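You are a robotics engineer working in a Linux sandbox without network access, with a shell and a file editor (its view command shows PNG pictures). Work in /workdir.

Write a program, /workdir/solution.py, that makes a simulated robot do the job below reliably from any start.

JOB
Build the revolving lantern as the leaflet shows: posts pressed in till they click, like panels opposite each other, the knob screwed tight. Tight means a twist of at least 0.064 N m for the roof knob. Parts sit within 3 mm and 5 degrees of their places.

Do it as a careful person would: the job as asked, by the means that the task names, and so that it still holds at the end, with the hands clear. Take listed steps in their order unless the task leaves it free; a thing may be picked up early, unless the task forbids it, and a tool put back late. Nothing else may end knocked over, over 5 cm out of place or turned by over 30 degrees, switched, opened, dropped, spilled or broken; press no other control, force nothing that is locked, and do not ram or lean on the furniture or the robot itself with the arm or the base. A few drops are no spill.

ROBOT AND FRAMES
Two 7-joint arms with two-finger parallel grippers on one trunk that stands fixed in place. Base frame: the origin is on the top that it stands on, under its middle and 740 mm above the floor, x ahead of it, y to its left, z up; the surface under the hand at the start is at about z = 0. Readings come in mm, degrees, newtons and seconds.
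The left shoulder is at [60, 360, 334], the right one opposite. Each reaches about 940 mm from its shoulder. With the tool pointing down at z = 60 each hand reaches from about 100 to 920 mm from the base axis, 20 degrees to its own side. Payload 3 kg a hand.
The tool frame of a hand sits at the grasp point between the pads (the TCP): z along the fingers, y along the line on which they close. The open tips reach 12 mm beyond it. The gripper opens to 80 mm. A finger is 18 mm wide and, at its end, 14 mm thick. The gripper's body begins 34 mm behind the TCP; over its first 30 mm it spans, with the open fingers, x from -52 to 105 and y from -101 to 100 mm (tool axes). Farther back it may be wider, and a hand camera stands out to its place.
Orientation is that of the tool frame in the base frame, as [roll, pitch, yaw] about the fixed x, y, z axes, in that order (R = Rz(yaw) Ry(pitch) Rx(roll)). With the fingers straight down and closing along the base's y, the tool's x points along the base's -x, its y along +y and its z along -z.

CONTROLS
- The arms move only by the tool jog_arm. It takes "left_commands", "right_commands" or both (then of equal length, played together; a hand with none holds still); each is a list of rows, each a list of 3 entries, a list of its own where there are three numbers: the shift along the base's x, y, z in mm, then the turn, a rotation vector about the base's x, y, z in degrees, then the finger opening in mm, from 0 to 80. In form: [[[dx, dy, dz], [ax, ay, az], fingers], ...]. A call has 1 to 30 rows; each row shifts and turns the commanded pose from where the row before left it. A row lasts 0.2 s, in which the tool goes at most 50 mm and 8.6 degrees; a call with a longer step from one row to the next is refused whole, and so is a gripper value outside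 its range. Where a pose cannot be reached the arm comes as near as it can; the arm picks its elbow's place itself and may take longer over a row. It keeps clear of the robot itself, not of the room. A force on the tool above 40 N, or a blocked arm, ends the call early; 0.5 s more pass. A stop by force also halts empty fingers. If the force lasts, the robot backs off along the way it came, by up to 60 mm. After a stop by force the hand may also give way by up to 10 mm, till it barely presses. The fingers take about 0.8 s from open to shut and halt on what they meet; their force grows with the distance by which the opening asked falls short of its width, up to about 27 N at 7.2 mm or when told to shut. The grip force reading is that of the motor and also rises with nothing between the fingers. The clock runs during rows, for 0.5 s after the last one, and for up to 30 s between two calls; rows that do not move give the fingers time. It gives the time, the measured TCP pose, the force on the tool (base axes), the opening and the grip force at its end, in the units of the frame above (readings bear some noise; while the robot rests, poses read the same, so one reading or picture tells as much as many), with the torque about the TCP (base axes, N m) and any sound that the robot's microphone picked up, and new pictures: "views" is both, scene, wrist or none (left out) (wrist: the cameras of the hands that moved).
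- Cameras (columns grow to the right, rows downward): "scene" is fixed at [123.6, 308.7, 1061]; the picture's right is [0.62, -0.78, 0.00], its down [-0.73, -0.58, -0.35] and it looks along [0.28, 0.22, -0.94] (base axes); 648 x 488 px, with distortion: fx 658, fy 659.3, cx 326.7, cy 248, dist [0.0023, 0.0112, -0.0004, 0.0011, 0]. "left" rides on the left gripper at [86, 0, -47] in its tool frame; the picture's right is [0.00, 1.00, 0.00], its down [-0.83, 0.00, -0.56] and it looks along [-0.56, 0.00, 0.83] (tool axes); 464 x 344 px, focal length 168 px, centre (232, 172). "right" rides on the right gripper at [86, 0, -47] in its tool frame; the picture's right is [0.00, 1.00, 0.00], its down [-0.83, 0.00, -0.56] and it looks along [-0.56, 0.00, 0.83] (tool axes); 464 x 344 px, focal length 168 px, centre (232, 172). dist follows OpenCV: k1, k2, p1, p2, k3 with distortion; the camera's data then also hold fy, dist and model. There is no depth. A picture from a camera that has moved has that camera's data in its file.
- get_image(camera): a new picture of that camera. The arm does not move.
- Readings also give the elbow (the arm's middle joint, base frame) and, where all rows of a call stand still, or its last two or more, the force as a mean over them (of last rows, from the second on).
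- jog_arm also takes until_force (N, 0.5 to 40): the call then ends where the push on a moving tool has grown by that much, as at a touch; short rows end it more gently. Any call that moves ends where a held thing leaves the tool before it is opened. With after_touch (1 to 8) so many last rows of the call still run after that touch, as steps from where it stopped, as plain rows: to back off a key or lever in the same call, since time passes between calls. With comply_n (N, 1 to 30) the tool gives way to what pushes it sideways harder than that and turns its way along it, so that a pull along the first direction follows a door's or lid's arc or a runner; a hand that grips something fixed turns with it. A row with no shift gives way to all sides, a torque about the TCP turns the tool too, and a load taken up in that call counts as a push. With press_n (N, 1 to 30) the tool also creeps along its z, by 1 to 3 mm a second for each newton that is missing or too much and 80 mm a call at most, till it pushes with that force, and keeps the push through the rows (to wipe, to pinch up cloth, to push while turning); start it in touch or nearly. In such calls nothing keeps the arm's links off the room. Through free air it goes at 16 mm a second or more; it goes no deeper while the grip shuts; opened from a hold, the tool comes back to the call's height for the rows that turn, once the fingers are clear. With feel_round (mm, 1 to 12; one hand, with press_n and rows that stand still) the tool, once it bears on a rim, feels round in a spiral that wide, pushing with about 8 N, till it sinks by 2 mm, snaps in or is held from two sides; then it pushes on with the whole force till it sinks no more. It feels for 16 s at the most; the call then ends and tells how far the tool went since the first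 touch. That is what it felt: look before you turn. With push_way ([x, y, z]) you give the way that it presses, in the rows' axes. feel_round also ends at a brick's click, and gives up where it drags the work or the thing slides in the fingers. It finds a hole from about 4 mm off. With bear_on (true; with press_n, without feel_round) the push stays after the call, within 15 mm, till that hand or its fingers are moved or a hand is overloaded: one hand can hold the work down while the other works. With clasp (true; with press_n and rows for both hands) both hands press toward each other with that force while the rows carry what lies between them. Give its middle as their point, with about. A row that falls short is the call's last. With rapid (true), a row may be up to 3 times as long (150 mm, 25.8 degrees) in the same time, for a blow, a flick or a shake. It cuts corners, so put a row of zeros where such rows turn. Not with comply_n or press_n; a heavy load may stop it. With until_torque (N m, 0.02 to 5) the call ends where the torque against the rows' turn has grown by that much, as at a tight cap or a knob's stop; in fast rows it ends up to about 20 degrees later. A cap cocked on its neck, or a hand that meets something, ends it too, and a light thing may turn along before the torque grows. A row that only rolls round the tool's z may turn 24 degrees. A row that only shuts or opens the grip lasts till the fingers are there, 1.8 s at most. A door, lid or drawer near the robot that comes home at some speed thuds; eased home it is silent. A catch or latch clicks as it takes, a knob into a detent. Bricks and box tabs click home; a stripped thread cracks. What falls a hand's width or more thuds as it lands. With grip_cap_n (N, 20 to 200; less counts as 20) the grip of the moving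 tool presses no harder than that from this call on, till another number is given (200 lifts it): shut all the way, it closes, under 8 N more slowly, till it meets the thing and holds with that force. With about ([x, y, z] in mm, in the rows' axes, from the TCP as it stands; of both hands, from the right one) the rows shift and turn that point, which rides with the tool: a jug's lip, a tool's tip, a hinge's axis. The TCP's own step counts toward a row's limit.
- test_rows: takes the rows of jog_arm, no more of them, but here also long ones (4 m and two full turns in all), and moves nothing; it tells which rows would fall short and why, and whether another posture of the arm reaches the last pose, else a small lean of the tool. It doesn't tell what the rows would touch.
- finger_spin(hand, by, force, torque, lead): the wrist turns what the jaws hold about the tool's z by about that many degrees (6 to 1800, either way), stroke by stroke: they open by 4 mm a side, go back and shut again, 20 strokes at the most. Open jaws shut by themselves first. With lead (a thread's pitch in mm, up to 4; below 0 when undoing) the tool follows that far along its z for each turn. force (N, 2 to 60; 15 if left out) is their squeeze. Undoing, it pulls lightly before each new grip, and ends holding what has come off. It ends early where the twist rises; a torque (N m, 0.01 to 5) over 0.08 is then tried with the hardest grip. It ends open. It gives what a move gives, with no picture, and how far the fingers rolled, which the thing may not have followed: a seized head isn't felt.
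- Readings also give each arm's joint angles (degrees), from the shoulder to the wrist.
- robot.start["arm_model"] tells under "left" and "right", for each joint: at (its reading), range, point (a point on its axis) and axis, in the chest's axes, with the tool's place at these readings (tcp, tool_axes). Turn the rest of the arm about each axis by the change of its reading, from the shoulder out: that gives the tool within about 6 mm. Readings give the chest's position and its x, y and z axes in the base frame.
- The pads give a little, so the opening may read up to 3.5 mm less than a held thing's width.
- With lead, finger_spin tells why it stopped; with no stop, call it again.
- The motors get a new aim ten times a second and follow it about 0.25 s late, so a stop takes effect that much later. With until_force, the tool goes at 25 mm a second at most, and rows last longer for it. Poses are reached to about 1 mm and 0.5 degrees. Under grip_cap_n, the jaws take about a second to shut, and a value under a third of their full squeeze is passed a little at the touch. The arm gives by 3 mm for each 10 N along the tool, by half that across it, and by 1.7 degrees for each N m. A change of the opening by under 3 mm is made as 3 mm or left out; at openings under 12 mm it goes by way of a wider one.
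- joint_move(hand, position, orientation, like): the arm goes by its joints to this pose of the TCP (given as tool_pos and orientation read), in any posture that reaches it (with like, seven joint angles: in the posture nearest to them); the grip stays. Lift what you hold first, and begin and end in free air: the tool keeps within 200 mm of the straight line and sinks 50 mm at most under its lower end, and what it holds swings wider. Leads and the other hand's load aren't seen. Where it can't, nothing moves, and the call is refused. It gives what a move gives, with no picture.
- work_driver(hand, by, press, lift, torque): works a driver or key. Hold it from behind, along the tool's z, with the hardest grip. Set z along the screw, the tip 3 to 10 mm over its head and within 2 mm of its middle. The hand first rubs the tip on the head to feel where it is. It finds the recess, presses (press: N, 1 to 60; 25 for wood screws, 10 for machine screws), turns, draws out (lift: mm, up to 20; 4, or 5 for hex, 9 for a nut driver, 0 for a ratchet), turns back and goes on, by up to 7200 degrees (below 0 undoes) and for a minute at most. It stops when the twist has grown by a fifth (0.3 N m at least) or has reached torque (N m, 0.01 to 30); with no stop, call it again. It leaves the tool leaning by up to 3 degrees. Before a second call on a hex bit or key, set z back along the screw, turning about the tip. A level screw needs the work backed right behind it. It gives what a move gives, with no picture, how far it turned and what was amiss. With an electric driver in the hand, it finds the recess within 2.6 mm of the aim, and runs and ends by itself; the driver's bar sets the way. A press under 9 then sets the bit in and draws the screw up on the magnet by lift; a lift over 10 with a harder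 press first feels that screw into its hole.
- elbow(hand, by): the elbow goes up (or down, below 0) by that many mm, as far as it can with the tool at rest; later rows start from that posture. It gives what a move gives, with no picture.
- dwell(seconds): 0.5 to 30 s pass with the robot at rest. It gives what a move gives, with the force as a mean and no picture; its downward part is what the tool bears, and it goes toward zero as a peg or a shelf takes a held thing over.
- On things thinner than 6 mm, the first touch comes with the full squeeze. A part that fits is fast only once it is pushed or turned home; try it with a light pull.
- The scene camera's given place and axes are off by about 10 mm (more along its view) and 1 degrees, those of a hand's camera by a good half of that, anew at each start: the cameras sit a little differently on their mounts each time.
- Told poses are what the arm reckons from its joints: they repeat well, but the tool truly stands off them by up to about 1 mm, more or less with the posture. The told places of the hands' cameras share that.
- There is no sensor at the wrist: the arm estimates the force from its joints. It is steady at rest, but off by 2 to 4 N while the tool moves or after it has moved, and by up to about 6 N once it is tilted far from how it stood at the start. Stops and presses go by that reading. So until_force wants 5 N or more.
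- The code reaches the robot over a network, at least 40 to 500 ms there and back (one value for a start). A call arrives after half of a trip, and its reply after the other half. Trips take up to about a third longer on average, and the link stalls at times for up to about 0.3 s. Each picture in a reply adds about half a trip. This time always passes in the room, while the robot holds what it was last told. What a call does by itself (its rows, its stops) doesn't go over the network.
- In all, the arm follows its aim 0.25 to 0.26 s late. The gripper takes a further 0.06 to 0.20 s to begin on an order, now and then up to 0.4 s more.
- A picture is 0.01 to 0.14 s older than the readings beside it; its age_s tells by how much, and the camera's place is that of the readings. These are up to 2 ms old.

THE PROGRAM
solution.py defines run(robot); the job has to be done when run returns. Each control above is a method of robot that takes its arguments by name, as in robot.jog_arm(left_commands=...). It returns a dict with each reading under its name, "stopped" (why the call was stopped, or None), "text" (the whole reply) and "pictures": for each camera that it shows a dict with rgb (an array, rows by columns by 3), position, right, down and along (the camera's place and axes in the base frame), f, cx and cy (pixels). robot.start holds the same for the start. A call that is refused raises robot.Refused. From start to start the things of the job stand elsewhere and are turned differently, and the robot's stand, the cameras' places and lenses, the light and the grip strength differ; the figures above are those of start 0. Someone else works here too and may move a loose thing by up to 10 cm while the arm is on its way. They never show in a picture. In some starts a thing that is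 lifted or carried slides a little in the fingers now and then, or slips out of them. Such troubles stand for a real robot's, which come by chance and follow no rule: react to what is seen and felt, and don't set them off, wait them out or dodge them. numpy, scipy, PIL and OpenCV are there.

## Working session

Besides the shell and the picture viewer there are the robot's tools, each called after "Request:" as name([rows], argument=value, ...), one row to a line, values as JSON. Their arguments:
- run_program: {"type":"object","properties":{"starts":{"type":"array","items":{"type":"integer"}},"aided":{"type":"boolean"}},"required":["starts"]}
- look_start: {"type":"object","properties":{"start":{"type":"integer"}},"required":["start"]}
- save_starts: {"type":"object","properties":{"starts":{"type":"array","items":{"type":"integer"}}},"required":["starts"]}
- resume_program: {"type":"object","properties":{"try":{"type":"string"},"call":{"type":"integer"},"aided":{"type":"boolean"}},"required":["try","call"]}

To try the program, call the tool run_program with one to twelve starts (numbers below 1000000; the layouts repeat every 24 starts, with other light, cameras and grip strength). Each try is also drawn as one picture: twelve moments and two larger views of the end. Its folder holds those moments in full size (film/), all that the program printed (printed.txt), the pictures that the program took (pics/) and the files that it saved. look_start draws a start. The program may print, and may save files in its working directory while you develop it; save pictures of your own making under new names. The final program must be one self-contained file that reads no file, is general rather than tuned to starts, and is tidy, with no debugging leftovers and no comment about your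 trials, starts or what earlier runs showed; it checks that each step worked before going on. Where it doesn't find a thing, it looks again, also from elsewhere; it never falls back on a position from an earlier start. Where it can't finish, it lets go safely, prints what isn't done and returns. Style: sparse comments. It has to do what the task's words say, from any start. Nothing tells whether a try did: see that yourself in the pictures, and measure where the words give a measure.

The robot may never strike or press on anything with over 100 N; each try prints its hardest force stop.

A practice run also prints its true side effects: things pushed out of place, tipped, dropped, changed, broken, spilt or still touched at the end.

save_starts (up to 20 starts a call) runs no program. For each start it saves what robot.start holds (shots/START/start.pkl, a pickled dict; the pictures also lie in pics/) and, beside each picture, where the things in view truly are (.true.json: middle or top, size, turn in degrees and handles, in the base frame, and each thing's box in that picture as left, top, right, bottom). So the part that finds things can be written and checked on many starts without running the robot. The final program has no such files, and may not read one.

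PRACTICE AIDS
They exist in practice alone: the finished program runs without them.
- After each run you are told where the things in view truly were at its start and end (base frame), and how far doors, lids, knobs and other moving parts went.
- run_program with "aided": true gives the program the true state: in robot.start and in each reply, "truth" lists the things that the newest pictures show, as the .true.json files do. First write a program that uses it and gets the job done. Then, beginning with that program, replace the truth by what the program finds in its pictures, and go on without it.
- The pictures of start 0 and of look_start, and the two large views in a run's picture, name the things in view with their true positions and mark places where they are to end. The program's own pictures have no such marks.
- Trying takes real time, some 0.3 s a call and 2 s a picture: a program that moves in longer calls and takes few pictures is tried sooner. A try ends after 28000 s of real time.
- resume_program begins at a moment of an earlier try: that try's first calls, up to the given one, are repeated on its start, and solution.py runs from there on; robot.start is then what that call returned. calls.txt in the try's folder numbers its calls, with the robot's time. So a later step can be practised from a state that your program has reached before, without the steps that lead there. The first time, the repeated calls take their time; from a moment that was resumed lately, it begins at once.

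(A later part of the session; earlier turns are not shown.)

```bash
cd /workdir && cat src/g_handle.py
```

```text
# ---------------------------------------------------------------- handling

class Load:
    """A thing in the fingers, with its frame in the tool's."""

    def __init__(self, arm, thing, held, slant):
        self.arm, self.thing, self.gap = arm, thing, arm.gap
        self.held = self.origin = held
        self.source, self.slant = thing.frame, slant
        width = GRIPS[thing.grip][1]
        self.least = width - 3.7 if thing.grip == "drum" else max(1.2, min(self.gap - 2.5, 0.7 * self.gap, width - 4))

    @property
    def frame(self):
        return self.arm.tool @ self.held


# Grasp points in the part's frame (the surest first), its width there, the opening to come with, the hand's tilts,
# and the yaws at which the part looks alike.
ROUND, SQUARE = np.arange(0, 360, 10), np.arange(0, 360, 90)
GRIPS = {"lamp": ([(0, 0, 21), (0, 0, 21)], 36, 52, (0, -12, 12, -18, -25, -34, -42, -47, 24), ROUND),
         "spindle": ([(0, 0, 76), (0, 0, 102.5)], 6, 26, (0, -12, 12, -24, -34, -44), ROUND),
         "drum": ([(0, 0, 39)], 56, 76, (0, -12, 12), ROUND),
         "post": ([(0, 0, 108), (0, 0, 114)], 18, 36, (0, -10, 10, -20, -35), SQUARE),
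         "panel": ([(0, 0, 91), (0, 0, 101)], 3, 18, (0, -10, 10, -20), (0, 180)),
         "frame": ([(0, 54, 12.3)], 28, 48, (0, -10, 10, -20, -32), SQUARE),
         "roof": ([(0, 0, 55.5)], 22, 42, (0, -10, 10, -20), SQUARE),
         "knob": ([(0, 0, 13)], 26, 44, (0,), ROUND),
         "tip": ([(0, 0, 71)], 4, 22, (0, -10, 10), ROUND)}


def tip_depth(tilt):
    return 12 * np.cos(np.radians(tilt)) + 9 * abs(np.sin(np.radians(tilt)))


def grasps(thing):
    """Tool poses in the part's frame, each with its price."""
    kind = thing.grip
    points, _, _, tilts, _ = GRIPS[kind]
    yaws = {"frame": (0, 180), "roof": (0, 15, -15, 30, -30)}.get(kind, (0,))
    for (rank, point), tilt, yaw in itertools.product(enumerate(points), tilts, yaws):
        shift = np.zeros(3)
        if kind in ("lamp", "frame", "roof", "tip") or (kind == "spindle" and rank):
            shift[[0, 2]] = -(10 - 9 * rank if kind == "lamp" else 6) * np.sin(np.radians(tilt)), tip_depth(tilt) - 12
        if not thing.fallen:
            yield pose(point + turn((0, 0, yaw)) @ shift, downward(yaw, tilt)), 3 * rank + abs(tilt) / 12 + abs(wrap(yaw, 180)) / 30
    if thing.fallen:
        lean = lean_of(thing.frame)
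        for z, tilt in itertools.product((112, 100) if kind == "post" else (74, 64), (45, 50, 35, 20, 0, -20)):
            aside = max(least_height(tilt - lean) - apply(thing.frame, (0, 0, z))[2], 0)
            if aside < 11.5:
                yield pose((-aside, 0, z), downward(0, tilt)), abs(tilt) / 12 + aside / 4


def knee(tool):
    """How far a hand has to go straight up to be clear of what it has gripped."""
    return 42 if tool[2, 3] > 70 else 18


def raised(tool, rise, slant):
    """The pose `rise` further up a way that starts straight and then leans by `slant`."""
    return moved(tool, rise * UP + np.interp(rise, (knee(tool), 108), (0, 90)) * slant)


class Handler:
    def __init__(self, robot):
        self.robot = robot
        self.arms = [Arm(robot, hand) for hand in HANDS]
        self.things, self.base, self.active, self.load = [], None, None, None
        self.clutter = np.zeros(GRID.shape[:2], np.float32)
        self.shunned, self.hindered, self.doubts, self.caution = [], [], [], 0.0
        self.body = (robot_shape([arm.shoulder for arm in self.arms]), np.eye(4))

    def note(self, *words, **data):
        pass

    def space(self, *without):
        return Space(height_map([(t.shape, t.frame) for t in self.things if t not in without]), self.clutter)

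    def around(self, position, *without, radius=260):
        return [self.body] + [(t.shape, t.frame) for t in self.things
                              if t not in without and np.linalg.norm(t.place[:2] - position[:2]) < radius]

    def polar(self, arm, bearing, radius, z, tilt=0.0):
        return pose(arm.shoulder * (1, 1, 0) + turn((0, 0, bearing)) @ (radius, 0, z), downward(bearing, tilt))

    def travel(self, arm, goal, height=260.0, look=False):
        route = self.way(arm, goal, height)
        if route is None:
            height = max(height, 300) + 60
            arm.go(moved(arm.tool, max(height - arm.tool[2, 3], 1) * UP))
            self.note("JOINT MOVE", arm.refusal, arm=arm)
            arm.swing(moved(goal, max(height - goal[2, 3], 0) * UP))
        else:
            arm.go(*route[:-1])
        self.check_load()
        if arm.reading["stopped"]:
            self.note("BUMP", arm=arm)
            self.caution += 40
            raise Blocked("the %s hand met something on its way" % arm.hand)
        arm.raise_elbow()
        self.settle(arm, goal, look)

    def way(self, arm, goal, height, start=(), onward=()):
        """A route through `start` to the goal that clears all things and that the arm can follow, also `onward`."""
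        here, load = start[-1] if start else arm.tool, self.load
        space = self.space(*[load.thing] if load else [])
        carried = load.thing.points(load.held) if load and load.arm is arm else NOTHING
        inward, ahead = unit((arm.shoulder - here[:3, 3]) * (1, 1, 0)), np.array([1.0, 0, 0])
        routes, height = [], height + self.caution
        for detour, side, reach in ((0, ahead, 2000), (0, ahead, 520), (90, ahead, 2000), (130, inward, 2000), (180, ahead, 2000)):
            lead = [here, moved(here, detour * side)]
            rise = max(space.headroom(lead, arm.opening, carried), min(height, 230)) - here[2, 3]
            lead = [moved(tool, max(rise, 0) * UP) for tool in lead]
            z = max(height, space.headroom(arm.arc(lead[1], goal, height, reach), arm.opening, carried))
            route = lead * (detour > 0) + arm.arc(lead[1], goal, z, reach) + [goal]
            routes.append((z + 25 * (reach < 2000) + 2 * detour, route))
        for _, route in sorted(routes, key=lambda entry: entry[0]):
            if arm.reaches(list(start) + route + list(onward)):
                return route
        return None

    def settle(self, arm, goal, look=False, **options):
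        for _ in range(3):
            arm.go(goal, step=35, rest=1, look=look, **options)
            self.check_load()
            if apart(arm.tool, goal) < 3 and not arm.reading["stopped"]:
                return
            if arm.reading["stopped"]:
                break
        self.note("short", arm=arm)
        raise Blocked("the %s hand could not get to %s" % (arm.hand, goal[:3, 3].round()))

    def park(self, arm):
        self.unwind(arm)
        self.travel(arm, self.polar(arm, 150 if arm.hand == "left" else -60, 480, 360, -30), 360)
        self.unwind(arm)

    def unwind(self, arm):
        """Brings an elbow that has swung out back over its shoulder."""
        self.note("posture", arm.hand, arm.swivel(), arm.joints.round(), arm.solve([arm.tool])[0][0].round())
        if (arm.swivel() > 85 or abs(arm.joints[2]) > 75) and not self.load:
            arm.go(moved(arm.tool, max(380 - arm.tool[2, 3], 1) * UP))
            bearing, radius = arm.bearing(arm.tool[:3, 3])
            arm.swing(self.polar(arm, bearing, np.clip(radius, 440, 560), 380, -10))
            self.note("UNWOUND", arm.hand, arm.swivel(), arm.joints.round(), arm=arm)

    def use(self, arm):
        if self.active not in (None, arm):
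            self.park(self.active)
        self.active = arm
        self.unwind(arm)

    def rate(self, arm, tools, gap, space, top, carried=None):
        """The prices of coming down to the tool poses from the height `top`, a row for each way, and the ways' slants."""
        tools = np.array(tools)
        own, cost = arm.strain(tools), np.full(len(tools), 80.0)
        if (own < 20).any():
            cost[own < 20] = space.cost(arm, tools[own < 20], gap)
        bearing, radius = self.arms[0].bearing(tools[:, :3, 3])
        prices, slants = np.full((4, len(tools)), 99.0), np.zeros((4, len(tools), 3))
        for row, side in enumerate((None, 0, 65, -65)):
            which = np.flatnonzero((cost < 50) & (side is None or (radius < 290) & (carried is not None)))
            if not len(which):
                break
            if row:
                angle = np.radians(bearing + side)
                slants[row] = 0.9 * np.column_stack([np.cos(angle), np.sin(angle), 0 * angle])
            rises = (18, 45, 75, 108, 200) if row else (45, 100, 200)
            way = np.array([raised(tools[k], np.clip(top - tools[k, 2, 3], 0, rise), slants[row, k])
                            for rise in rises for k in which])
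            strain = np.maximum(own[which], arm.strain(way).reshape(len(rises), -1).max(0))
            passing = space.cost(arm, way, gap, carried).reshape(len(rises), -1).max(0) + 0.8 if row else 0
            prices[row, which] = strain + 60 * (strain >= 20) + np.maximum(cost[which], passing) + 0.8 * (row > 0)
        return prices, slants

    def pick(self, options, test):
        """What `test` gives for the cheapest option (price, arm, tool, slant, ...) that passes it."""
        def mark(arm, tool, slant):
            return np.concatenate([[arm.shoulder[1]], 1.6 * tool[:3, :3].ravel(), tool[:3, 3] / 60, slant])

        options = [option for option in options if option[0] < 56]
        marks = np.reshape([mark(*option[1:4]) for option in options], (-1, 16))
        prices = np.array([option[0] for option in options])
        for entry in self.shunned:
            prices += 15 * np.exp(-0.5 * ((marks - mark(*entry)) ** 2).sum(1))
        for _ in range(min(len(options), 90)):
            k = prices.argmin()
            result = test(*options[k][1:])
            self.note("==" if result else "  no", options[k][1].hand, float(options[k][0]), "tilt %.0f yaw %.0f" % (180 - lean_of(options[k][2]), yaw_of(options[k][2])),
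                      options[k][3][:2], "" if result else options[k][1].refusal[22:])
            if result:
                return result
            prices += 3 * np.exp(-((marks - marks[k]) ** 2).sum(1))
            prices[k] = np.inf
        return None

    def refit(self, thing, views, shift=3.0, reaches=(6, 4, 2, 2), frame=None):
        """The share of the thing's edges that the views show near where it was, and its frame there."""
        frame = thing.frame if frame is None else frame
        x, share, layout = refine(thing.kind, frame, views, self.around(frame[:3, 3], thing), shift, reaches)
        self.note("refit", thing.kind, x, share, entries=layout(x))
        return share, layout(x)[0][3]

    def refit_leaning(self, thing, views):
        """Like refit, for the spindle or the drum in its place, which may have tipped to the wall of the lamp's hole."""
        upright = self.base.frame @ thing.seat
        others = self.around(thing.place, thing, *[t for t in self.things if t.kind == "spindle"])

        def layout(x):
            frame = swayed(upright, x, (0, 0, 29 - thing.seat[2, 3]))
            return [(view, view.camera, thing.shape, frame, others) for view in views]

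        starts = [np.zeros(6)] + [np.append(np.zeros(3), turn((0, 0, yaw)) @ (3.5, 0, 0)) for yaw in range(0, 360, 30)]
        x, share, _ = max((fit(layout, (0.5, 0.5, 0.5, 3, 3, 0.1), (3, 2, 2), start) for start in starts), key=lambda entry: entry[1])
        self.note("leaning", thing.kind, x, share, entries=layout(x))
        return share, layout(x)[0][3]

    def refit_lantern(self, views, shift=2.0, reaches=(5, 3, 2, 2)):
        held = [self.load.thing] if self.load else []
        parts = [self.base] + [t for t in self.things if t.seat is not None and t not in held
                               and t.kind in ("post", "panel", "frame", "roof")]
        others = self.around(self.base.place, *parts, *held) + [(t.shape, self.load.frame) for t in held]
        hiders = [others + [(t.shape, t.frame) for t in parts if t is not part] for part in parts]
        start = moved(self.base.frame, -self.base.place[2] * UP)

        def layout(x):
            frame = swayed(start, x)
            return [(view, view.camera, part.shape, frame if part is self.base else frame @ part.seat, hider)
                    for view in views for part, hider in zip(parts, hiders)]

        x, share, _ = fit(layout, (shift, shift, 0.3, 0.05, 0.05, shift), reaches)
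        self.note("lantern", x, share, entries=layout(x))
        return share, swayed(start, x)

    def place_lantern(self, frame):
        self.base.frame = flat(*frame[:3, 3], yaw_of(frame))
        for part in self.things:
            if part.seat is not None:
                part.frame = self.base.frame @ part.seat

    def refit_held(self, load, view):
        """Measures how the thing lies in the fingers, where it may have slid."""
        thing, panel = load.thing, load.thing.kind == "panel"
        others = self.around(view.tool[:3, 3], thing)
        spin = 2.0 if thing.kind == "roof" else 0.4
        swing = 0.3 if thing.kind in SLIM else 0.8
        down = -view.tool[2, :3] * (1, 0, 1)

        def attempt(slide, pitch, give):
            origin = nudge([*(slide * down), 0, pitch, 0]) @ load.origin
            spread = (0.2, 0.3, give, swing, 0.2, spin) if panel else (0.7 * give, 0.3, 0.7 * give, swing, give, spin)
            x, share, level = fit(lambda x: [(view, view.camera, thing.shape, view.tool @ nudge(x) @ origin, others)],
                                  spread, (4, 3, 2, 2))
            held = nudge(x) @ origin
            if panel:
                level = 0.012 * support(held, 1) + share
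            return share + level, share, held

        def support(held, end):
            return np.interp(view.project(apply(view.tool @ held, ends[end]))[1], *supports[end])

        if panel:
            ends, supports = panel_ends(view, load.origin)
        worth, share, held = attempt(0, 0, 1)
        best = max((attempt(slide, pitch, 2) for slide in (0, 3, 6, 10, 14, 18, -4) for pitch in ((0,) if panel else (0, -5, 5))),
                   key=lambda entry: entry[0])
        self.note("held", thing.kind, share, worth, best[0], entries=[(view, view.camera, thing.shape, view.tool @ held, others)])
        if best[0] > worth + 0.17 and best[1] > FAIR[thing.kind] - 0.12:
            _, share, held = best
            self.note("SLID", (held @ inverse(load.origin))[:3, 3], turn_of(held @ inverse(load.origin)))
            load.origin = held
        if panel:
            pitch = max(np.arange(-9, 9, 0.2), key=lambda p: support(nudge([0, 0, 0, 0, p, 0]) @ held, 0) - 0.5 * abs(p))
            held = nudge([0, 0, 0, 0, np.sign(pitch) * max(abs(pitch) - 0.3, 0), 0]) @ held
            self.note("  pitch", pitch)
        if share > FAIR[thing.kind] - 0.15:
            load.held = held
        self.check(load)

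    def plan(self, thing, seats):
        """Ways to take the thing, each with the ways to bring it to one of the frames `seats`."""
        _, width, opening, _, alike = GRIPS[thing.grip]
        space, plans = self.space(thing), []
        for arm, (grasp, price) in itertools.product(self.arms, grasps(thing)):
            holds = [flat(yaw=yaw) @ grasp for yaw in alike]
            top = 170 + grasp[2, 3]
            tools = thing.frame @ np.array(holds)
            take, slants = self.rate(arm, tools, opening, space, top, thing.points(inverse(grasp)))
            take += 25 * np.abs(tools[:, 2, 1]) * thing.fallen
            if take.min() > 56:
                continue
            give = self.rate(arm, [seat @ hold for seat in seats for hold in holds], width + 12, space, top)[0][0]
            goals = [seats[j // len(holds)] @ holds[j % len(holds)] for j in np.argsort(give)[:6] if give[j] < 56]
            price += give.min() + 0.2 * (arm is not self.active) + 15 * self.hindered.count((arm, thing))
            plans += [(price + take[row, i], arm, tools[i], slants[row, i], top, goals)
                      for row, i in np.argwhere(take < 56)]
        return plans

    def feasible(self, arm, grasp, slant, top, goals):
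        """Asks the robot whether it reaches all the way down to the grasp and on to one of the goals."""
        self.use(arm)
        way = [raised(grasp, rise, slant) for rise in (max(top - grasp[2, 3], 130), 108, 55, knee(grasp))]
        there = self.way(arm, way[0], 200, onward=way[1:] + [grasp] + way[::-1])
        for goal in goals if there else []:
            if self.way(arm, goal, top, there):
                return arm, grasp, slant, top, goal
        return None

    def choose(self, thing, seats, most=56):
        return self.pick([plan for plan in self.plan(thing, seats) if plan[0] < most], self.feasible)

    def seize(self, arm, thing, grasp, slant, top, opening=None):
        """Comes down on the thing with some looks at it and grips it."""
        arm.opening = float(opening or GRIPS[thing.grip][2])
        views, planned, hold = [], thing.frame, inverse(thing.frame) @ grasp
        above = raised(grasp, max(top - grasp[2, 3], 130), slant)
        for side in (70, -70) * (thing.kind in SLIM and not thing.fallen):
            aside = moved(above, side * above[:3, 1])
            if not views and arm.strain([aside])[0] < 10 and self.way(arm, aside, 200):
                self.travel(arm, aside, 200, look=True)
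                views.append(arm.view())
        self.travel(arm, above, 200)
        try:
            for rise, reaches in ((108, (8, 5, 3, 2)), (55, (5, 3, 2, 2))):
                self.settle(arm, raised(thing.frame @ hold, rise, slant), look=True, **({"until_force": 12} if rise < 100 else {}))
                views.append(arm.view())
                share, frame = self.refit(thing, views, reaches=reaches) if thing.seat is None else self.refit_leaning(thing, views)
                if share < FAIR[thing.kind] - 0.15 or apart(frame, planned) > 12:
                    raise Lost(thing, "is not where it was")
                thing.frame = frame
            grasp = thing.frame @ hold
            arm.go(raised(grasp, knee(grasp), slant), grasp, step=9, rest=1, until_force=9)
            self.note("down", (inverse(grasp) @ arm.tool)[:3, 3], arm=arm)
            if apart(arm.tool, grasp) > 4.5:
                raise Blocked("the %s hand was stopped over the %s" % (arm.hand, thing.kind))
        except Failed as trouble:
            if isinstance(trouble, Blocked):
                self.shunned.append((arm, grasp, slant))
            self.withdraw(arm, thing.frame @ hold, slant)
            raise Lost(thing, "could not be reached: %s" % trouble)
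        held = inverse(arm.tool) @ thing.frame
        arm.grip(GRIPS["drum"][1] - 5 if thing.grip == "drum" else 0)
        self.note("shut", arm=arm)
        held[1, 3] -= apply(held, hold[:3, 3])[1]
        self.load = Load(arm, thing, held, slant)
        return self.load

    def withdraw(self, arm, grasp, slant):
        rises = [rise for rise in (knee(grasp), 108, 170) if rise > arm.tool[2, 3] - grasp[2, 3]]
        arm.go(arm.tool, *[raised(grasp, rise, slant) for rise in rises], step=30)

    def take(self, arm, thing, grasp, slant, top, opening=None):
        """Grips the thing and lifts the hand to the height `top`."""
        load, grasp = self.seize(arm, thing, grasp, slant, top, opening), arm.tool
        try:
            self.check_load()
            arm.go(raised(grasp, knee(grasp), slant), raised(grasp, knee(grasp) + 8, slant), step=7)
            self.check_load()
            arm.go(raised(grasp, 108, slant), raised(grasp, max(top - grasp[2, 3], 109), slant), step=30)
            self.check_load()
        except Lost:
            arm.opening = float(opening or GRIPS[thing.grip][2])
            self.withdraw(arm, grasp, slant)
            raise
        return load

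    def check_load(self):
        load = self.load
        if load and load.arm.gap < load.least:
            self.load = None
            self.note("LOST", load.thing.kind, arm=load.arm)
            load.thing.frame = flat(*load.frame[:2, 3])
            raise Lost(load.thing, "is not in the fingers")

    def release(self, rise=60.0):
        load, self.load = self.load, None
        arm, load.thing.frame = load.arm, load.frame
        arm.grip(load.gap + (10 if load.thing.kind == "panel" else 14))
        arm.go(moved(arm.tool, rise * UP), step=15, look=True)

    def put_back(self, load):
        """Sets the held thing down where it was taken from."""
        arm, goal = load.arm, load.source @ inverse(load.held)
        arm.go(moved(arm.tool, max(250 - arm.tool[2, 3], 1) * UP), step=15)
        self.travel(arm, raised(goal, 130, load.slant), max(goal[2, 3] + 170, 250))
        arm.go(raised(goal, 108, load.slant), raised(goal, knee(goal), load.slant), moved(goal, -UP), step=8, until_force=7)
        self.load, load.thing.frame = None, load.source
        arm.grip(load.gap + 14)
        self.withdraw(arm, goal, load.slant)

    def back_off(self):
        """Sets down what is held, in its old place if that can be done, and lifts the hand clear."""
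        arm = self.active
        try:
            if self.load:
                self.put_back(self.load)
        except Failed:
            if self.load:
                arm.go(moved(arm.tool, (15 - arm.tool[2, 3]) * UP), step=8, until_force=6)
                self.release()
        arm.go(moved(arm.tool, max(240 - arm.tool[2, 3], 1) * UP), step=25, until_force=15)
```

```bash
cd /workdir && cat src/g_right.py src/h_build.py src/i_run.py
```

```text
# ---------------------------------------------------------------- things that lie on their side or their head

FACINGS = np.arange(0, 360, 15)


def turning_ways(thing):
    """The hand's yaw from the thing's heading, its tilts for taking and for setting down, the grip's place along
    the thing, and a price. Equal tilts only carry the thing elsewhere."""
    lean = lean_of(thing.frame)
    if not thing.fallen:
        return [(yaw, tilt, tilt, 0, 0) for yaw in FACINGS for tilt in (-24, -36, -46, -50)]
    if thing.kind in SLIM:
        return [(yaw, tilt, tilt + sign * 5 * round((lean - 90) / 5), along, abs(along) / 15)
                for yaw, sign in ((0, 1), (180, -1)) for tilt in (0, -24, 20, -40) for along in (0, 15, -25, 40)]
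    wanted = 78 if lean > 135 or thing.kind == "drum" else 62
    tips = [(first, second, 0, 0.3 * abs(second - first - wanted))
            for first in (-34, -40, -46) for second in (22, 29, 36) if abs(second - first - wanted) < 8]
    ways = [(yaw, *tip) for yaw in (FACINGS if lean > 135 else [0]) for tip in tips]
    ways += [(180, second, first, 0, price) for first, second, _, price in tips]
    for yaw, tilt in itertools.product(FACINGS, (0, -24, -36, -46, -50)):
        crosswise = abs(wrap(yaw, 180)) > 29 and lean < 135
        ways.append((yaw, tilt, tilt, 5 * (crosswise and thing.kind == "knob"),
                     (abs(wrap(yaw, 90)) / 6 + 2 * crosswise) * (lean < 135) + 2 * (tilt < -46)))
    return ways


class Righter(Finder):
    def clearance(self, *without):
        """For each cell of the table, the distance to the nearest thing or edge."""
        heights = height_map([(t.shape, t.frame) for t in self.things if t not in without])
        free = (np.maximum(heights, self.clutter) < 4) & self.table & (GRID[..., 0] > 70)
        for arm in self.arms:
            free &= arm.bearing(GRID)[1] > 100
        return cv2.distanceTransform(free.astype(np.uint8), cv2.DIST_L2, 5) * CELL

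    def open_spots(self, free):
        radii = np.array([arm.bearing(GRID)[1] for arm in self.arms])
        worth, spots = np.minimum(free, 140) - 0.3 * np.maximum(np.abs(radii - 480) - 90, 0).min(0) - 0.5 * np.maximum(280 - radii[0], 0), []
        while len(spots) < 8 and worth.max() > 40:
            spots.append(GRID.reshape(-1, 2)[worth.argmax()])
            worth[np.linalg.norm(GRID - spots[-1], axis=2) < 70] = 0
        return np.reshape(spots, (-1, 2))

    def turnings(self, thing, toll):
        """Plans to take a fallen thing and set it down in the open: turned towards upright, or, for
        the price `toll`, only carried to where it can be turned next."""
        space, free = self.space(thing), self.clearance(thing)
        spots, ways, slim = self.open_spots(free), turning_ways(thing), thing.kind in SLIM
        middle, points = apply(thing.frame, (0, 0, MIDDLE[thing.kind])), thing.points(thing.frame)
        heading, inverted = np.degrees(np.arctan2(thing.frame[1, 2], thing.frame[0, 2])), lean_of(thing.frame) > 135
        forward = np.array([turn((0, 0, facing))[:2, 0] for facing in FACINGS])
        opening = min(GRIPS[thing.kind][2] + 8, 80)

        @functools.cache
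        def prices(arm, tilt, ahead=0.0):
            z = max(least_height(tilt), 30 * (thing.kind == "drum"))
            tools = [pose((*spot + ahead * way, z), downward(facing, tilt)) for spot in spots for facing, way in zip(FACINGS, forward)]
            return self.rate(arm, tools, opening, space, 190)[0][0].reshape(len(spots), -1)

        grasps = []
        for yaw, first, _, along, _ in ways:
            axes = downward(heading + yaw, first)
            centre = middle + along * thing.frame[:3, 2] + turn((0, 0, heading + yaw)) @ (0.7 * max(-42 - first, 0), 0, 0)
            centre += min(((points - centre) @ axes[:, 2]).min() + 30, 0) * axes[:, 2] * (not slim)
            grasps.append(pose((*centre[:2], max(centre[2], least_height(first))), axes))
        room = free[cells(spots[:, None, None] + forward[:, None] * np.linspace(-70, 70, 7)[:, None] * slim)].min(2)
        onward = np.min([prices(arm, -44, 40.0 * slim) for arm in self.arms], 0) + 99 * (room < 25) if len(spots) else None
        plans = []
        for arm in self.arms if len(spots) else []:
            take, slants = self.rate(arm, grasps, opening, space, 190, NOTHING)
            for k in np.flatnonzero(take.min(0) < 40):
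                (yaw, first, second, _, price), local = ways[k], apply(inverse(grasps[k]), np.vstack([middle, points]))
                if np.abs(local[:, 1]).max() > 33:
                    continue
                carried = slim or first == second
                give = prices(arm, second) + 0.02 * np.maximum(110 - free[cells(spots)], 0)[:, None]
                if carried and inverted:
                    give = give + onward.min(1, keepdims=True)
                elif carried or inverted:
                    give = give + np.roll(onward, yaw // 15 if carried else 12 * (first > second), 1)
                low = 0.5 - (local @ downward(0, second)[2]).min()
                goals = []
                for i, j in zip(*np.unravel_index(np.argsort(give, None)[:4], give.shape)):
                    axes = downward(FACINGS[j], second)
                    goals.append(pose((*spots[i] - (axes @ local[0])[:2], max(low, least_height(second))), axes))
                price += toll * carried + give.min() + 0.5 * max(least_height(second) - low, 0)
                plans += [(take[row, k] + price, arm, grasps[k], slants[row, k], 190, goals) for row in range(len(take))]
        return plans

    def prepare(self, thing, seats):
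        """A plan to fit the thing, which is first stood up or carried into the open if need be. A post or
        the spindle may be fitted from lying, with a tilted hand."""
        toll = 16
        for _ in range(7):
            movable = thing.kind in FALLEN and (thing.fallen or thing.kind not in SLIM)
            direct = thing.kind in SLIM or not thing.fallen
            plan = direct and self.choose(thing, seats, 22 if movable and (thing.fallen or thing.kind == "knob") else 56)
            if plan:
                return plan
            plan = movable and self.pick(self.turnings(thing, toll), self.feasible)
            if not plan:
                break
            arm, grasp, slant, top, goal = plan
            toll = 16 if abs(lean_of(goal) - lean_of(grasp)) > 3 else toll + 10
            width = 2 * np.abs(thing.points(inverse(grasp) @ thing.frame)[:, 1]).max()
            self.note("== stand", 180 - lean_of(goal), goal[:3, 3], width)
            self.take(arm, thing, grasp, slant, top, min(width + 19, 80))
            self.travel(arm, moved(goal, 25 * UP), top)
            arm.go(moved(goal, -UP), step=6, until_force=6)
            self.note("set", arm=arm)
            self.release()
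            self.find(thing)
        plan = (thing.kind in SLIM or not thing.fallen) and self.choose(thing, seats)
        if not plan:
            self.park(self.active)
            raise Setback("there is no way to bring the %s to its place" % thing.kind)
        return plan


# ---------------------------------------------------------------- building

# Height over its seat from which a part can strike, how far short of the seat it counts as in, and the push to send it home.
FITS = {"lamp": (8, 5, 8), "spindle": (16, 7, 0), "drum": (67, 6, 0), "post": (13, 7, 0), "panel": (110, 18, 6),
        "frame": (14, 7, 10), "roof": (10, 5, 10), "knob": (11, 9, 0)}
SIDES = [flat(yaw=yaw) @ flat(0, SOCKET, BASE_TOP) for yaw in SQUARE]
LEAD, TIGHT = 1.0, 0.064


class Builder(Righter):
    sure = False

    def loose(self, kind, colour=None):
        return [t for t in self.things if t.kind == kind and t.seat is None and colour in (None, t.colour)]

    def fitted(self, kind):
        return [t for t in self.things if t.kind == kind and t.seat is not None]

    def aim(self, load):
        view = load.arm.view()
        self.refit_held(load, view)
        share, frame = self.refit_lantern([view])
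        if share < 0.65:
            share, frame = max((share, frame), self.refit_lantern([view], 8.0, (16, 10, 6, 3, 2)), key=lambda entry: entry[0])
        if share > 0.55:
            self.place_lantern(frame)
        elif share < 0.42 and not self.sure:
            raise Lost(self.base, "is not seen where it was")

    def lower(self, load, seat, offset):
        """Brings the held part down on its seat; gives how far above it the part has stopped."""
        arm, entry = load.arm, FITS[load.thing.kind][0]

        def goal(height):
            return moved(self.base.frame @ seat, height * UP + offset) @ inverse(load.held)

        self.aim(load)
        for look, height in enumerate((entry + 14, entry + 6, entry + 8, entry + 8, entry + 8)):
            self.settle(arm, goal(height), look=True, until_force=10)
            self.aim(load)
            off = inverse(moved(self.base.frame @ seat, height * UP + offset)) @ load.frame
            self.note("off", off[:3, 3], turn_of(off))
            if look and np.linalg.norm(off[:2, 3]) < 1.8 and np.linalg.norm(turn_of(off)) < 1.5:
                break
        arm.go(goal(entry + 3), goal(-6), step=5, until_force=7)
        self.note("in", load.frame[2, 3], arm=arm)
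        self.check_load()
        return load.frame[2, 3] - seat[2, 3]

    def press(self, arm, force):
        """Pushes down with that force and eases off again."""
        arm.jog(arm.rest_rows(8), press_n=force, push_way=[0, 0, -1])
        self.note("press", self.load.frame[2, 3], arm=arm)
        heard = arm.heard
        arm.go(moved(arm.tool, 0.36 * force * UP), step=4, rest=1)
        self.note("eased", self.load.frame[2, 3], arm=arm)
        return heard or arm.heard

    def insert(self, load, seat):
        arm, kind = load.arm, load.thing.kind
        entry, within, push = FITS[kind]
        for attempt, offset in enumerate(((0, 0), (0, 0), (2, 0), (-2, 0), (0, 1.5), (0, -1.5), (4, 0), (-4, 0))):
            offset = unit(arm.tool[:3, :2].T * (1, 1, 0)).T @ offset
            if kind == "drum" and attempt:
                offset = offset / 2 + self.spindle_tip(arm) - apply(self.base.frame @ seat, (0, 0, 66)) * (1, 1, 0)
            left = self.lower(load, seat, offset)
            clicked = arm.heard
            if left < within:
                break
            self.note("MISS", kind, left)
            arm.go(moved(arm.tool, (max(entry - left, 0) + 18) * UP), step=6, look=True)
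            self.check_load()
        else:
            raise Blocked("the %s does not go into its place" % kind)
        if push and left > 1:
            self.press(arm, push)
        if kind == "post" and not (clicked or any(self.press(arm, force) for force in (16, 24, 30, 30))):
            self.doubts.append("a post was not heard to click")

    def spindle_tip(self, arm):
        """Moves the drum out of the camera's way to see where the spindle points."""
        start = arm.tool
        arm.go(moved(start, -55 * start[:3, 0] * (1, 1, 0)), step=20, rest=1, look=True)
        self.check_load()
        frame = self.refit_leaning(self.fitted("spindle")[0], [arm.view()])[1]
        arm.go(start, step=20, rest=1, look=True)
        return apply(frame, (0, 0, 104)) * (1, 1, 0)

    def deliver(self, load, seats, top):
        """Carries the held part to the best of the seats and puts it in; gives the seat's number and the part's frame there."""
        arm, kind = load.arm, load.thing.kind
        turned = [(index, seat @ flat(yaw=yaw)) for index, seat in enumerate(seats) for yaw in GRIPS[kind][4]]

        def test(arm, tool, slant, index, seat):
            return self.way(arm, moved(tool, -4 * UP), top) and (tool, index, seat)

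        for _ in range(3):
            tools = [self.base.frame @ seat @ inverse(load.held) for _, seat in turned]
            prices = self.rate(arm, tools, load.gap + 14, self.space(load.thing), top)[0][0]
            choice = self.pick([(price, arm, tool, np.zeros(3), *entry) for price, tool, entry in zip(prices, tools, turned)], test)
            if not choice:
                break
            tool, index, seat = choice
            try:
                self.travel(arm, moved(tool, (FITS[kind][0] + 55) * UP), top, look=True)
                self.insert(load, seat)
                return index, seat
            except Blocked as setback:
                self.note("Blocked:", setback)
                self.shunned.append((arm, tool, np.zeros(3)))
                arm.go(moved(arm.tool, max(top - arm.tool[2, 3], 20) * UP), step=20)
        self.hindered.append((arm, load.thing))
        self.put_back(load)
        raise Lost(load.thing, "could not be brought to its place")

    def install(self, kind, seats, colour=None):
        """Puts a part of that kind on one of the seats, given in the base's frame, and tells on which."""
        last = trouble = None
        self.sure = False
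        for _ in range(8):
            try:
                if isinstance(trouble, Lost) and trouble.thing is self.base:
                    before = self.base.frame
                    self.find(self.base)
                    self.sure = apart(before, self.base.frame) < 4
                if last:
                    self.find(last)
                thing = min(self.loose(kind, colour), key=lambda part: part.fallen)
                if (thing.fallen or kind == "knob") and thing is not last:
                    self.find(thing)
                last = thing
                arm, grasp, slant, top, _ = self.prepare(thing, [self.base.frame @ seat for seat in seats])
                load = self.take(arm, thing, grasp, slant, top)
                index, seat = self.deliver(load, seats, top)
                if kind == "post" and not self.fitted("post"):
                    self.make_room(load)
                if kind == "knob":
                    self.screw(load, seat)
                else:
                    self.release()
                self.truth(arm, thing.kind, "base", near=self.base.place)
                self.confirm(arm, thing, seat)
                return index
            except Setback as setback:
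                self.note("Setback:", setback)
                trouble = setback
                self.back_off()
        raise Failed("the %s could not be fitted: %s" % (kind, trouble))

    def confirm(self, arm, thing, seat):
        """Counts the part as fitted if the camera shows it in its seat, if need be from other sides."""
        left, views = thing.frame, [arm.view()]
        for again in (False, True):
            if again:
                arm.opening = 80.0
                views = self.look_at(arm, apply(left, (0, 0, 20)), (-50, 70), (200, 240, 280), -12) or views
            thing.seat, thing.frame = seat, self.base.frame @ seat
            share, frame = self.refit_lantern(views)
            self.place_lantern(frame if share > 0.55 else self.base.frame)
            leaning = thing.kind in ("spindle", "drum")
            share, frame = self.refit_leaning(thing, views) if leaning else self.refit(thing, views, 1.0)
            off = inverse(thing.frame) @ frame
            self.note("seat", thing.kind, share, off[:3, 3], turn_of(off))
            if share > FAIR[thing.kind] - 0.05 and (leaning or np.linalg.norm(off[:3, 3]) < 3 and lean_of(off) < 4):
                if thing.kind in ("lamp", "roof"):
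                    thing.seat = inverse(self.base.frame) @ frame
                    self.place_lantern(self.base.frame)
                thing.holder, thing.grip = None, "tip" if thing.kind == "drum" else thing.kind
                return
        thing.seat, thing.frame = None, left
        raise Lost(thing, "does not sit right")

    def straighten(self, thing):
        """Sets the spindle, or the drum with it, upright where it has tipped in the lamp's hole."""
        views = [self.active.view()]
        for _ in range(6):
            upright = self.base.frame @ thing.seat
            share, frame = self.refit_leaning(thing, views)
            self.truth(self.active, thing.kind, "base", near=self.base.place)
            try:
                if share < FAIR[thing.kind] - 0.05:
                    self.active.opening = 80.0
                    views = self.look_at(self.active, apply(upright, (0, 0, 55)), (-30, 60), (170, 200, 240), -26) or views
                elif lean_of(frame) < 2:
                    return
                else:
                    thing.frame = frame
                    plan = self.choose(thing, [upright])
                    if not plan:
                        break
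                    arm, grasp, slant, top, _ = plan
                    load = self.seize(arm, thing, grasp, slant, top)
                    arm.go(upright @ inverse(load.held), step=2, swing=1, rest=2)
                    self.release()
                    views = [arm.view()]
            except Setback as setback:
                self.note("Setback:", setback)
                self.back_off()
                views = [self.active.view()]
            share, frame = self.refit_lantern(views)
            self.place_lantern(frame if share > 0.55 else self.base.frame)
        self.doubts.append("the %s may not stand upright" % thing.kind)

    def awkwardness(self, places):
        """The left arm's strain at the hardest of the later steps, with the lantern at each of these places."""
        holds = [[side @ pose((0, 0, 101), downward(yaw, tilt)) for yaw in (0, 180) for tilt in (0, 10)] for side in SIDES]
        holds.append([pose((0, 0, 210), downward(yaw)) for yaw in SQUARE])
        tools = np.array([flat(*place, 0, yaw_of(self.base.frame)) @ np.array(holds) for place in places])
        return self.arms[0].strain(tools.reshape(-1, 4, 4)).reshape(tools.shape[:3]).min(2).max(1)

    def make_room(self, load):
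        """Slides the lantern by its first post away from the robot, where no hand could finish it."""
        arm, place = load.arm, self.base.place[:2]
        if self.awkwardness([place])[0] < 3:
            return
        free = self.clearance(self.base, *[t for t in self.things if t.seat is not None], load.thing)
        tall = np.minimum(cv2.distanceTransform((self.clutter < 90).astype(np.uint8), cv2.DIST_L2, 5), 45) * CELL
        spots = GRID[::3, ::3][free[::3, ::3] > 104]
        way = place + np.linspace(0.25, 1, 8)[:, None, None] * (spots - place)
        spots = np.vstack([place, spots[free[cells(way)].min(0) > min(102, free[cells(place)] - 3)]])
        spots = spots[np.argsort(np.linalg.norm(spots - place, axis=1))[:200]]
        price = 8 * self.awkwardness(spots) + 0.1 * np.linalg.norm(spots - place, axis=1) - 0.4 * tall[cells(spots)]
        start = arm.tool
        arm.go(moved(start, np.append(spots[price.argmin()] - place, 0)), step=8, rest=1, until_force=16)
        self.note("dragged", spots[price.argmin()], arm=arm)
        self.place_lantern(arm.tool @ inverse(start) @ self.base.frame)

    def spin(self, arm, by, torque):
        """Turns the knob along its thread; gives how far, and whether it stopped at that torque."""
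        reading = arm.call("finger_spin", hand=arm.hand, by=by, force=15, torque=torque, lead=np.sign(by) * LEAD)
        arm.opening = float(GRIPS["knob"][2])
        self.note("spin", arm=arm)
        return abs(reading["fingers rolled"]), "torque" in (reading["stopped"] or "")

    def screw(self, load, seat):
        """Runs the knob down until it is seen on the roof and a second, harder try turns it no further."""
        arm, knob, self.load = load.arm, load.thing, None
        for _ in range(8):
            stopped = self.spin(arm, 1800, TIGHT * 1.5)[1]
            turned, tight = self.spin(arm, 60, TIGHT * 2) if stopped else (0, False)
            view, home = arm.view(), self.base.frame @ seat
            share, knob.frame = max((self.refit(knob, [view], 1.5, (3, 2, 2), moved(home, z * UP)) for z in range(0, 8)),
                                    key=lambda entry: entry[0])
            self.note("knob", share, knob.place - home[:3, 3])
            self.truth(arm, "knob", near=self.base.place)
            if share < FAIR["knob"] - 0.2 or tight and turned < 20:
                break
        cocked = tight and share > FAIR["knob"] and knob.place[2] - home[2, 3] > 3.5
        if cocked:
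            self.spin(arm, -1800, TIGHT * 3)
        arm.grip(GRIPS["knob"][2])
        arm.go(moved(arm.tool, 50 * UP), step=15, look=True)
        if cocked or not tight:
            raise Lost(knob, "is not tight on the roof")

    def build(self):
        self.install("lamp", [flat(z=14)])
        axis = flat(*self.fitted("lamp")[0].seat[:2, 3])
        self.install("spindle", [axis @ flat(z=20)])
        self.straighten(*self.fitted("spindle"))
        self.install("drum", [axis @ flat(z=58)])
        sockets = [flat(*corner, 9) for corner in CORNERS]
        while sockets:
            sockets.pop(self.install("post", sockets))
        self.straighten(*self.fitted("drum"))
        first = self.install("panel", SIDES, "red")
        self.install("panel", [SIDES[first - 2]], "red")
        sides = [SIDES[first - 1], SIDES[first - 3]]
        while sides:
            sides.pop(self.install("panel", sides, "yellow"))
        self.install("frame", [flat(z=132)])
        self.straighten(*self.fitted("drum"))
        self.install("roof", [flat(z=136)])
        self.install("knob", [self.fitted("roof")[0].seat @ flat(z=61)])

    def retire(self):
        """Lets go of what is held and takes the hand away."""
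        if self.active:
            try:
                self.back_off()
                self.park(self.active)
            except (Failed, self.robot.Refused) as trouble:
                self.doubts.append("the %s hand may not be clear: %s" % (self.active.hand, trouble))


def run(robot):
    builder = Builder(robot)
    try:
        builder.survey()
        builder.build()
        print("The lantern is built.")
    except Exception as trouble:
        missing = [kind for kind in FITS if builder.loose(kind) or not builder.things]
        print("Not finished: %s. Still to fit: %s." % (trouble, ", ".join(missing)))
    builder.retire()
    for doubt in builder.doubts:
        print("In doubt: %s." % doubt)
```

```bash
cd /workdir && cat mk dev/dlib.py dev/e9.py dev/e14.py tmp/t10.py tmp/s.sh tmp/n.sh
```

```text
#!/bin/bash
cat src/[a-h]_*.py dev/dlib.py dev/$1.py > solution.py && python3 dev/lint.py solution.py
import pickle, traceback, time
np.set_printoptions(precision=2, suppress=True, linewidth=190)
NAMES={'lantern base':'base','round lamp':'lamp','brass spindle':'spindle','picture drum':'drum','top frame':'frame','lantern roof':'roof','grooved post':'post','roof knob':'knob','red lantern panel':'panel','yellow lantern panel':'panel'}
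class Logged:
    LOG=[]; VIEWS=[]; TEXT=[]
    def note(self,*words,arm=None,entries=None,**data):
        s=' '.join(('%.2f'%w if isinstance(w,float) else str(w)) for w in words)
        if arm is not None:
            r=arm.reading; extra=[l for l in r['text'].split('\n') if l.strip() and not l.startswith(('clock','left_','right_','chest','left joints','right joints','stops so'))]
            s+=' %s t%.0f %s F%s M%s gap %.1f/%.0f %s'%(arm.hand[0],r['clock'],arm.tool[:3,3].round(1),arm.force,r[arm.hand+'_moment'],arm.gap,r[arm.hand+'_grasp_force'],' | '.join(extra)[:260])
        if entries is not None:
            names={id(v):k for k,v in SHAPES.items()}; E=[]
            for e in entries:
                if not any(e[0] is v for v in self.VIEWS): self.VIEWS.append(e[0])
                E.append(([e[0] is v for v in self.VIEWS].index(True),e[1],names.get(id(e[2])),e[3],[(names.get(id(a)),b) for a,b in e[4]]))
            s='#%d '%len(self.LOG)+s; self.LOG.append(E)
        self.TEXT.append(s); open('notes.txt','a').write(s+'\n')
    def dump(self):
        V=[dict(v.__dict__,rgb=v.rgb.astype(np.uint8),fingers=None) for v in self.VIEWS]
        pickle.dump((V,self.LOG),open('log.pkl','wb'))
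    def truth(self,arm,*kinds,near=None):
        for t in arm.reading.get('truth',[]):
            if NAMES.get(t['name']) in kinds and (near is None or np.hypot(*(np.array(t['centre'][:2])-near[:2]))<110): self.note('    truth',t['name'],t['centre'],t['yaw'],t['tilt'],t['foot_top_z'])
    def check(self,load):
        h={'lamp':12,'spindle':52,'drum':29,'post':68.5,'panel':54,'frame':5.5,'roof':36,'knob':18}[load.thing.kind]; c=apply(load.frame,(0,0,h))
        for t in load.arm.reading.get('truth',[]):
            if NAMES.get(t['name'])==load.thing.kind and np.linalg.norm(c-t['centre'])<30: self.note('    err',load.thing.kind,((t['centre']-c)@load.arm.tool[:3,:3]).round(1),'tilt',t['tilt'],'%.1f'%lean_of(load.frame))
    def from_truth(self,tr):
        T=[]
        for t in tr:
            k=NAMES.get(t['name']); c=t['centre']
            if not k:
                if 'leaflet' in t['name']:
                    loc=apply(inverse(flat(c[0],c[1],0,t['yaw'])),lift(GRID,0)); m=(abs(loc[...,0])<210)&(abs(loc[...,1])<97)
                    self.clutter[m]=np.maximum(self.clutter[m],np.minimum((loc[...,1][m]+97)*1.9,265))
                elif 'hold' not in t['name']:
                    loc=apply(inverse(flat(c[0],c[1],0,t['yaw'])),lift(GRID,0)); m=(abs(loc[...,0])<t['size'][0]/2+2)&(abs(loc[...,1])<t['size'][1]/2+2)
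                    self.clutter[m]=np.maximum(self.clutter[m],t['foot_top_z'][1])
                continue
            F=flat(c[0],c[1],t['foot_top_z'][0],t['yaw'])
            if k=='knob': F=flat(c[0],c[1],13,t['yaw'])@pose((0,0,0),turn((0,90,0)))@pose((0,0,-18))
            T.append(Thing(k,F,t['name'].split()[0] if k=='panel' else None))
        P=sorted([t for t in T if t.kind=='post'],key=lambda t:t.place[0]); T.append(Thing('rack',flat(*P[1].place[:2],0,yaw_of(P[1].frame)+90)))
        P=[t for t in T if t.kind=='panel']; T.append(Thing('stand',flat(*np.mean([p.place[:2] for p in P],0),0,yaw_of(P[0].frame))))
        self.things=T; self.base=[t for t in T if t.kind=='base'][0]
        self.table=(GRID[...,1]<max(t.place[1] for t in T)+70)&(GRID[...,0]<700)
    def compare(self):
        for t in self.robot.start.get('truth',[]):
            k=NAMES.get(t['name']); C=[u for u in self.things if u.kind==k and (u.colour or '') in t['name']]
            if C:
                d=min(np.hypot(*(apply(u.frame,(0,0,18))-t['centre'])[:2]) for u in C)
                if d>4: self.note('    OFF',t['name'],'%.0f'%d)
        pickle.dump(self.robot.start.get('truth',[]),open('truth.pkl','wb'))
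class Dev(Logged,Builder):
    def find(self,thing,least=0.55):
        try: super().find(thing,least)
        finally:
            self.truth(self.active,thing.kind,near=thing.place)
            self.note('found',thing.kind,apply(thing.frame,(0,0,{'lamp':12,'spindle':52,'drum':29,'post':68.5,'knob':18}.get(thing.kind,0))),lean_of(thing.frame))
def run(robot):
    d=Dev(robot)
    try: d.survey(); d.compare(); d.build(); d.note('DONE')
    except Exception: d.note('EXC',traceback.format_exc()[-900:])
    try: d.retire()
    except Exception: d.note('EXC',traceback.format_exc()[-900:])
    d.note('doubts',d.doubts); d.dump()
class Dev(Logged,Builder):
    DROPS={}
    def take(self,arm,thing,grasp,slant,top,opening=None):
        load=super().take(arm,thing,grasp,slant,top,opening)
        if self.DROPS.get(thing.kind):
            how=self.DROPS[thing.kind].pop(0)
            if how:
                side,tilt,down=how
                free=self.clearance(thing); d=np.linalg.norm(GRID-thing.place[:2],axis=2)
                spot=GRID.reshape(-1,2)[np.where(free>side,-d,-1e4).argmax()] if side else arm.tool[:2,3]
                t=pose((*spot,arm.tool[2,3]),turn(tilt*arm.tool[:3,1])@arm.tool[:3,:3])
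                arm.go(t,moved(t,-down*UP),step=25)
                arm.grip(min(arm.gap+25,80)); arm.call('dwell',seconds=1.0)
                self.note('FORCED DROP',thing.kind,arm=arm)
                self.load=None; thing.frame=flat(*load.frame[:2,3]); raise Lost(thing,'dropped on purpose')
        return load
    def find(self,thing,least=0.55):
        try: super().find(thing,least)
        finally:
            self.truth(self.active,thing.kind,near=thing.place)
            self.note('found',thing.kind,apply(thing.frame,(0,0,{'lamp':12,'spindle':52,'drum':29,'post':68.5,'knob':18}.get(thing.kind,0))),lean_of(thing.frame))
def run(robot):
    d=Dev(robot)
    d.DROPS={'lamp':[(60,-45,60)],'spindle':[(60,-15,60)],'drum':[(60,-30,40)],'post':[(70,-10,60),(0,-8,0)]}
    try: d.survey(); d.compare(); d.build()
    except Exception: d.note('EXC',traceback.format_exc()[-900:])
    d.note('doubts',d.doubts); d.dump()
import sys; A=sys.argv[1:]; sys.argv=sys.argv[:1]
exec(open('/workdir/tmp/t5.py').read())
def joint(run):
    V,L=pickle.load(open(f'/workdir/runs/{run}/log.pkl','rb')); W=data.views_of(V,globals())
    notes=open(f'/workdir/runs/{run}/notes.txt').read().split('\n'); lens={}; close=[]
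    for hand in HANDS:
        idx=[int(l.split()[0][1:]) for l in notes if l.startswith('#') and 'lens '+hand in l][-1]; E=L[idx]
        base=flat(*E[0][3][:2,3],0,yaw_of(E[0][3])); l0=inverse(W[E[0][0]].told)@E[0][1]; lens[hand]=np.r_[l0[:3,3],turn_of(l0)]
        close+=[W[e[0]] for e in E]; others=[(SHAPES[a],b) for a,b in E[0][4] if a]
    s=[int(l.split()[0][1:]) for l in notes if l.startswith('#') and 'survey' in l][0]
    far=[W[e[0]] for e in L[s]]
    def lay(x): return [(v,v.told@nudge(x[6*HANDS.index(v.hand):][:6]),SHAPES['base'],swayed(base,np.array([x[12],x[13],0,0,0,x[14]])),others) for v in close+far]
    x,share,_=fit(lay,(8,8,8,1,1,1)*2+(8,8,4),(10,7,5,3,2,2),np.r_[lens['left'],lens['right'],0,0,0])
    tr=[t for t in pickle.load(open(f'/workdir/runs/{run}/truth.pkl','rb'))]
    b=[t for t in tr if t['name']=='lantern base']
    def errs(lens):
        out=[]
        for v in far: v.camera=v.told@nudge(lens[v.hand])
        for t in tr:
            k=NAMES.get(t['name'])
            if k in('frame','roof','lamp','drum'):
                F=flat(*t['centre'][:2],0,t['yaw']); vs=[v for v in far if v.inside(v.project(F[:3,3]),15)]
                for v in vs:
                    sh,G=refine_group([(SHAPES[k],np.eye(4))],F,[v],[],(8,8,.01,.01,.01,3),reaches=(8,5,3,2,2))
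                    if sh>0.6: out.append(apart(F,G))
        return 'n%d mean %.1f max %.1f'%(len(out),np.mean(out),np.max(out))
    F=lay(x)[0][3]
    print(run,'share %.2f'%share,'yaw err %.1f -> %.1f'%(wrap(yaw_of(base)-b[0]['yaw'],90),wrap(yaw_of(F)-b[0]['yaw'],90)) if b else '',errs(lens),'=>',errs({'left':x[:6],'right':x[6:12]}),x[:12].round(1),flush=True)
for r in A: joint(r)
#!/bin/bash
for r in runs/$1*/; do echo "== $r $(grep -c '^shut' $r/notes.txt) grips; $(grep -c SLID $r/notes.txt) slid"; sed 's/ M\[[^]]*\]//; s/; the commanded pose.*//; s/  */ /g' $r/notes.txt | grep -E "^(UNWOUND|dragged|LOST|Setback|Blocked|BUMP|MISS|JOINT|short|DONE|doubts|found|knob|FORCED|.*Failed:|.*Error| OFF)" | cut -c1-${2:-150}; done
#!/bin/bash
# usage: n.sh run [pattern]
sed 's/stopped in row \([0-9]*\) ([a-z]* hand): the force on the tool changed by as much as was asked; the commanded.*/TOUCH\1/; s/ M\[[^]]*\]//; s/; the commanded pose.*//; s/  */ /g' runs/$1*/notes.txt | grep -E "${2:-.}" | cut -c1-${3:-170}
```

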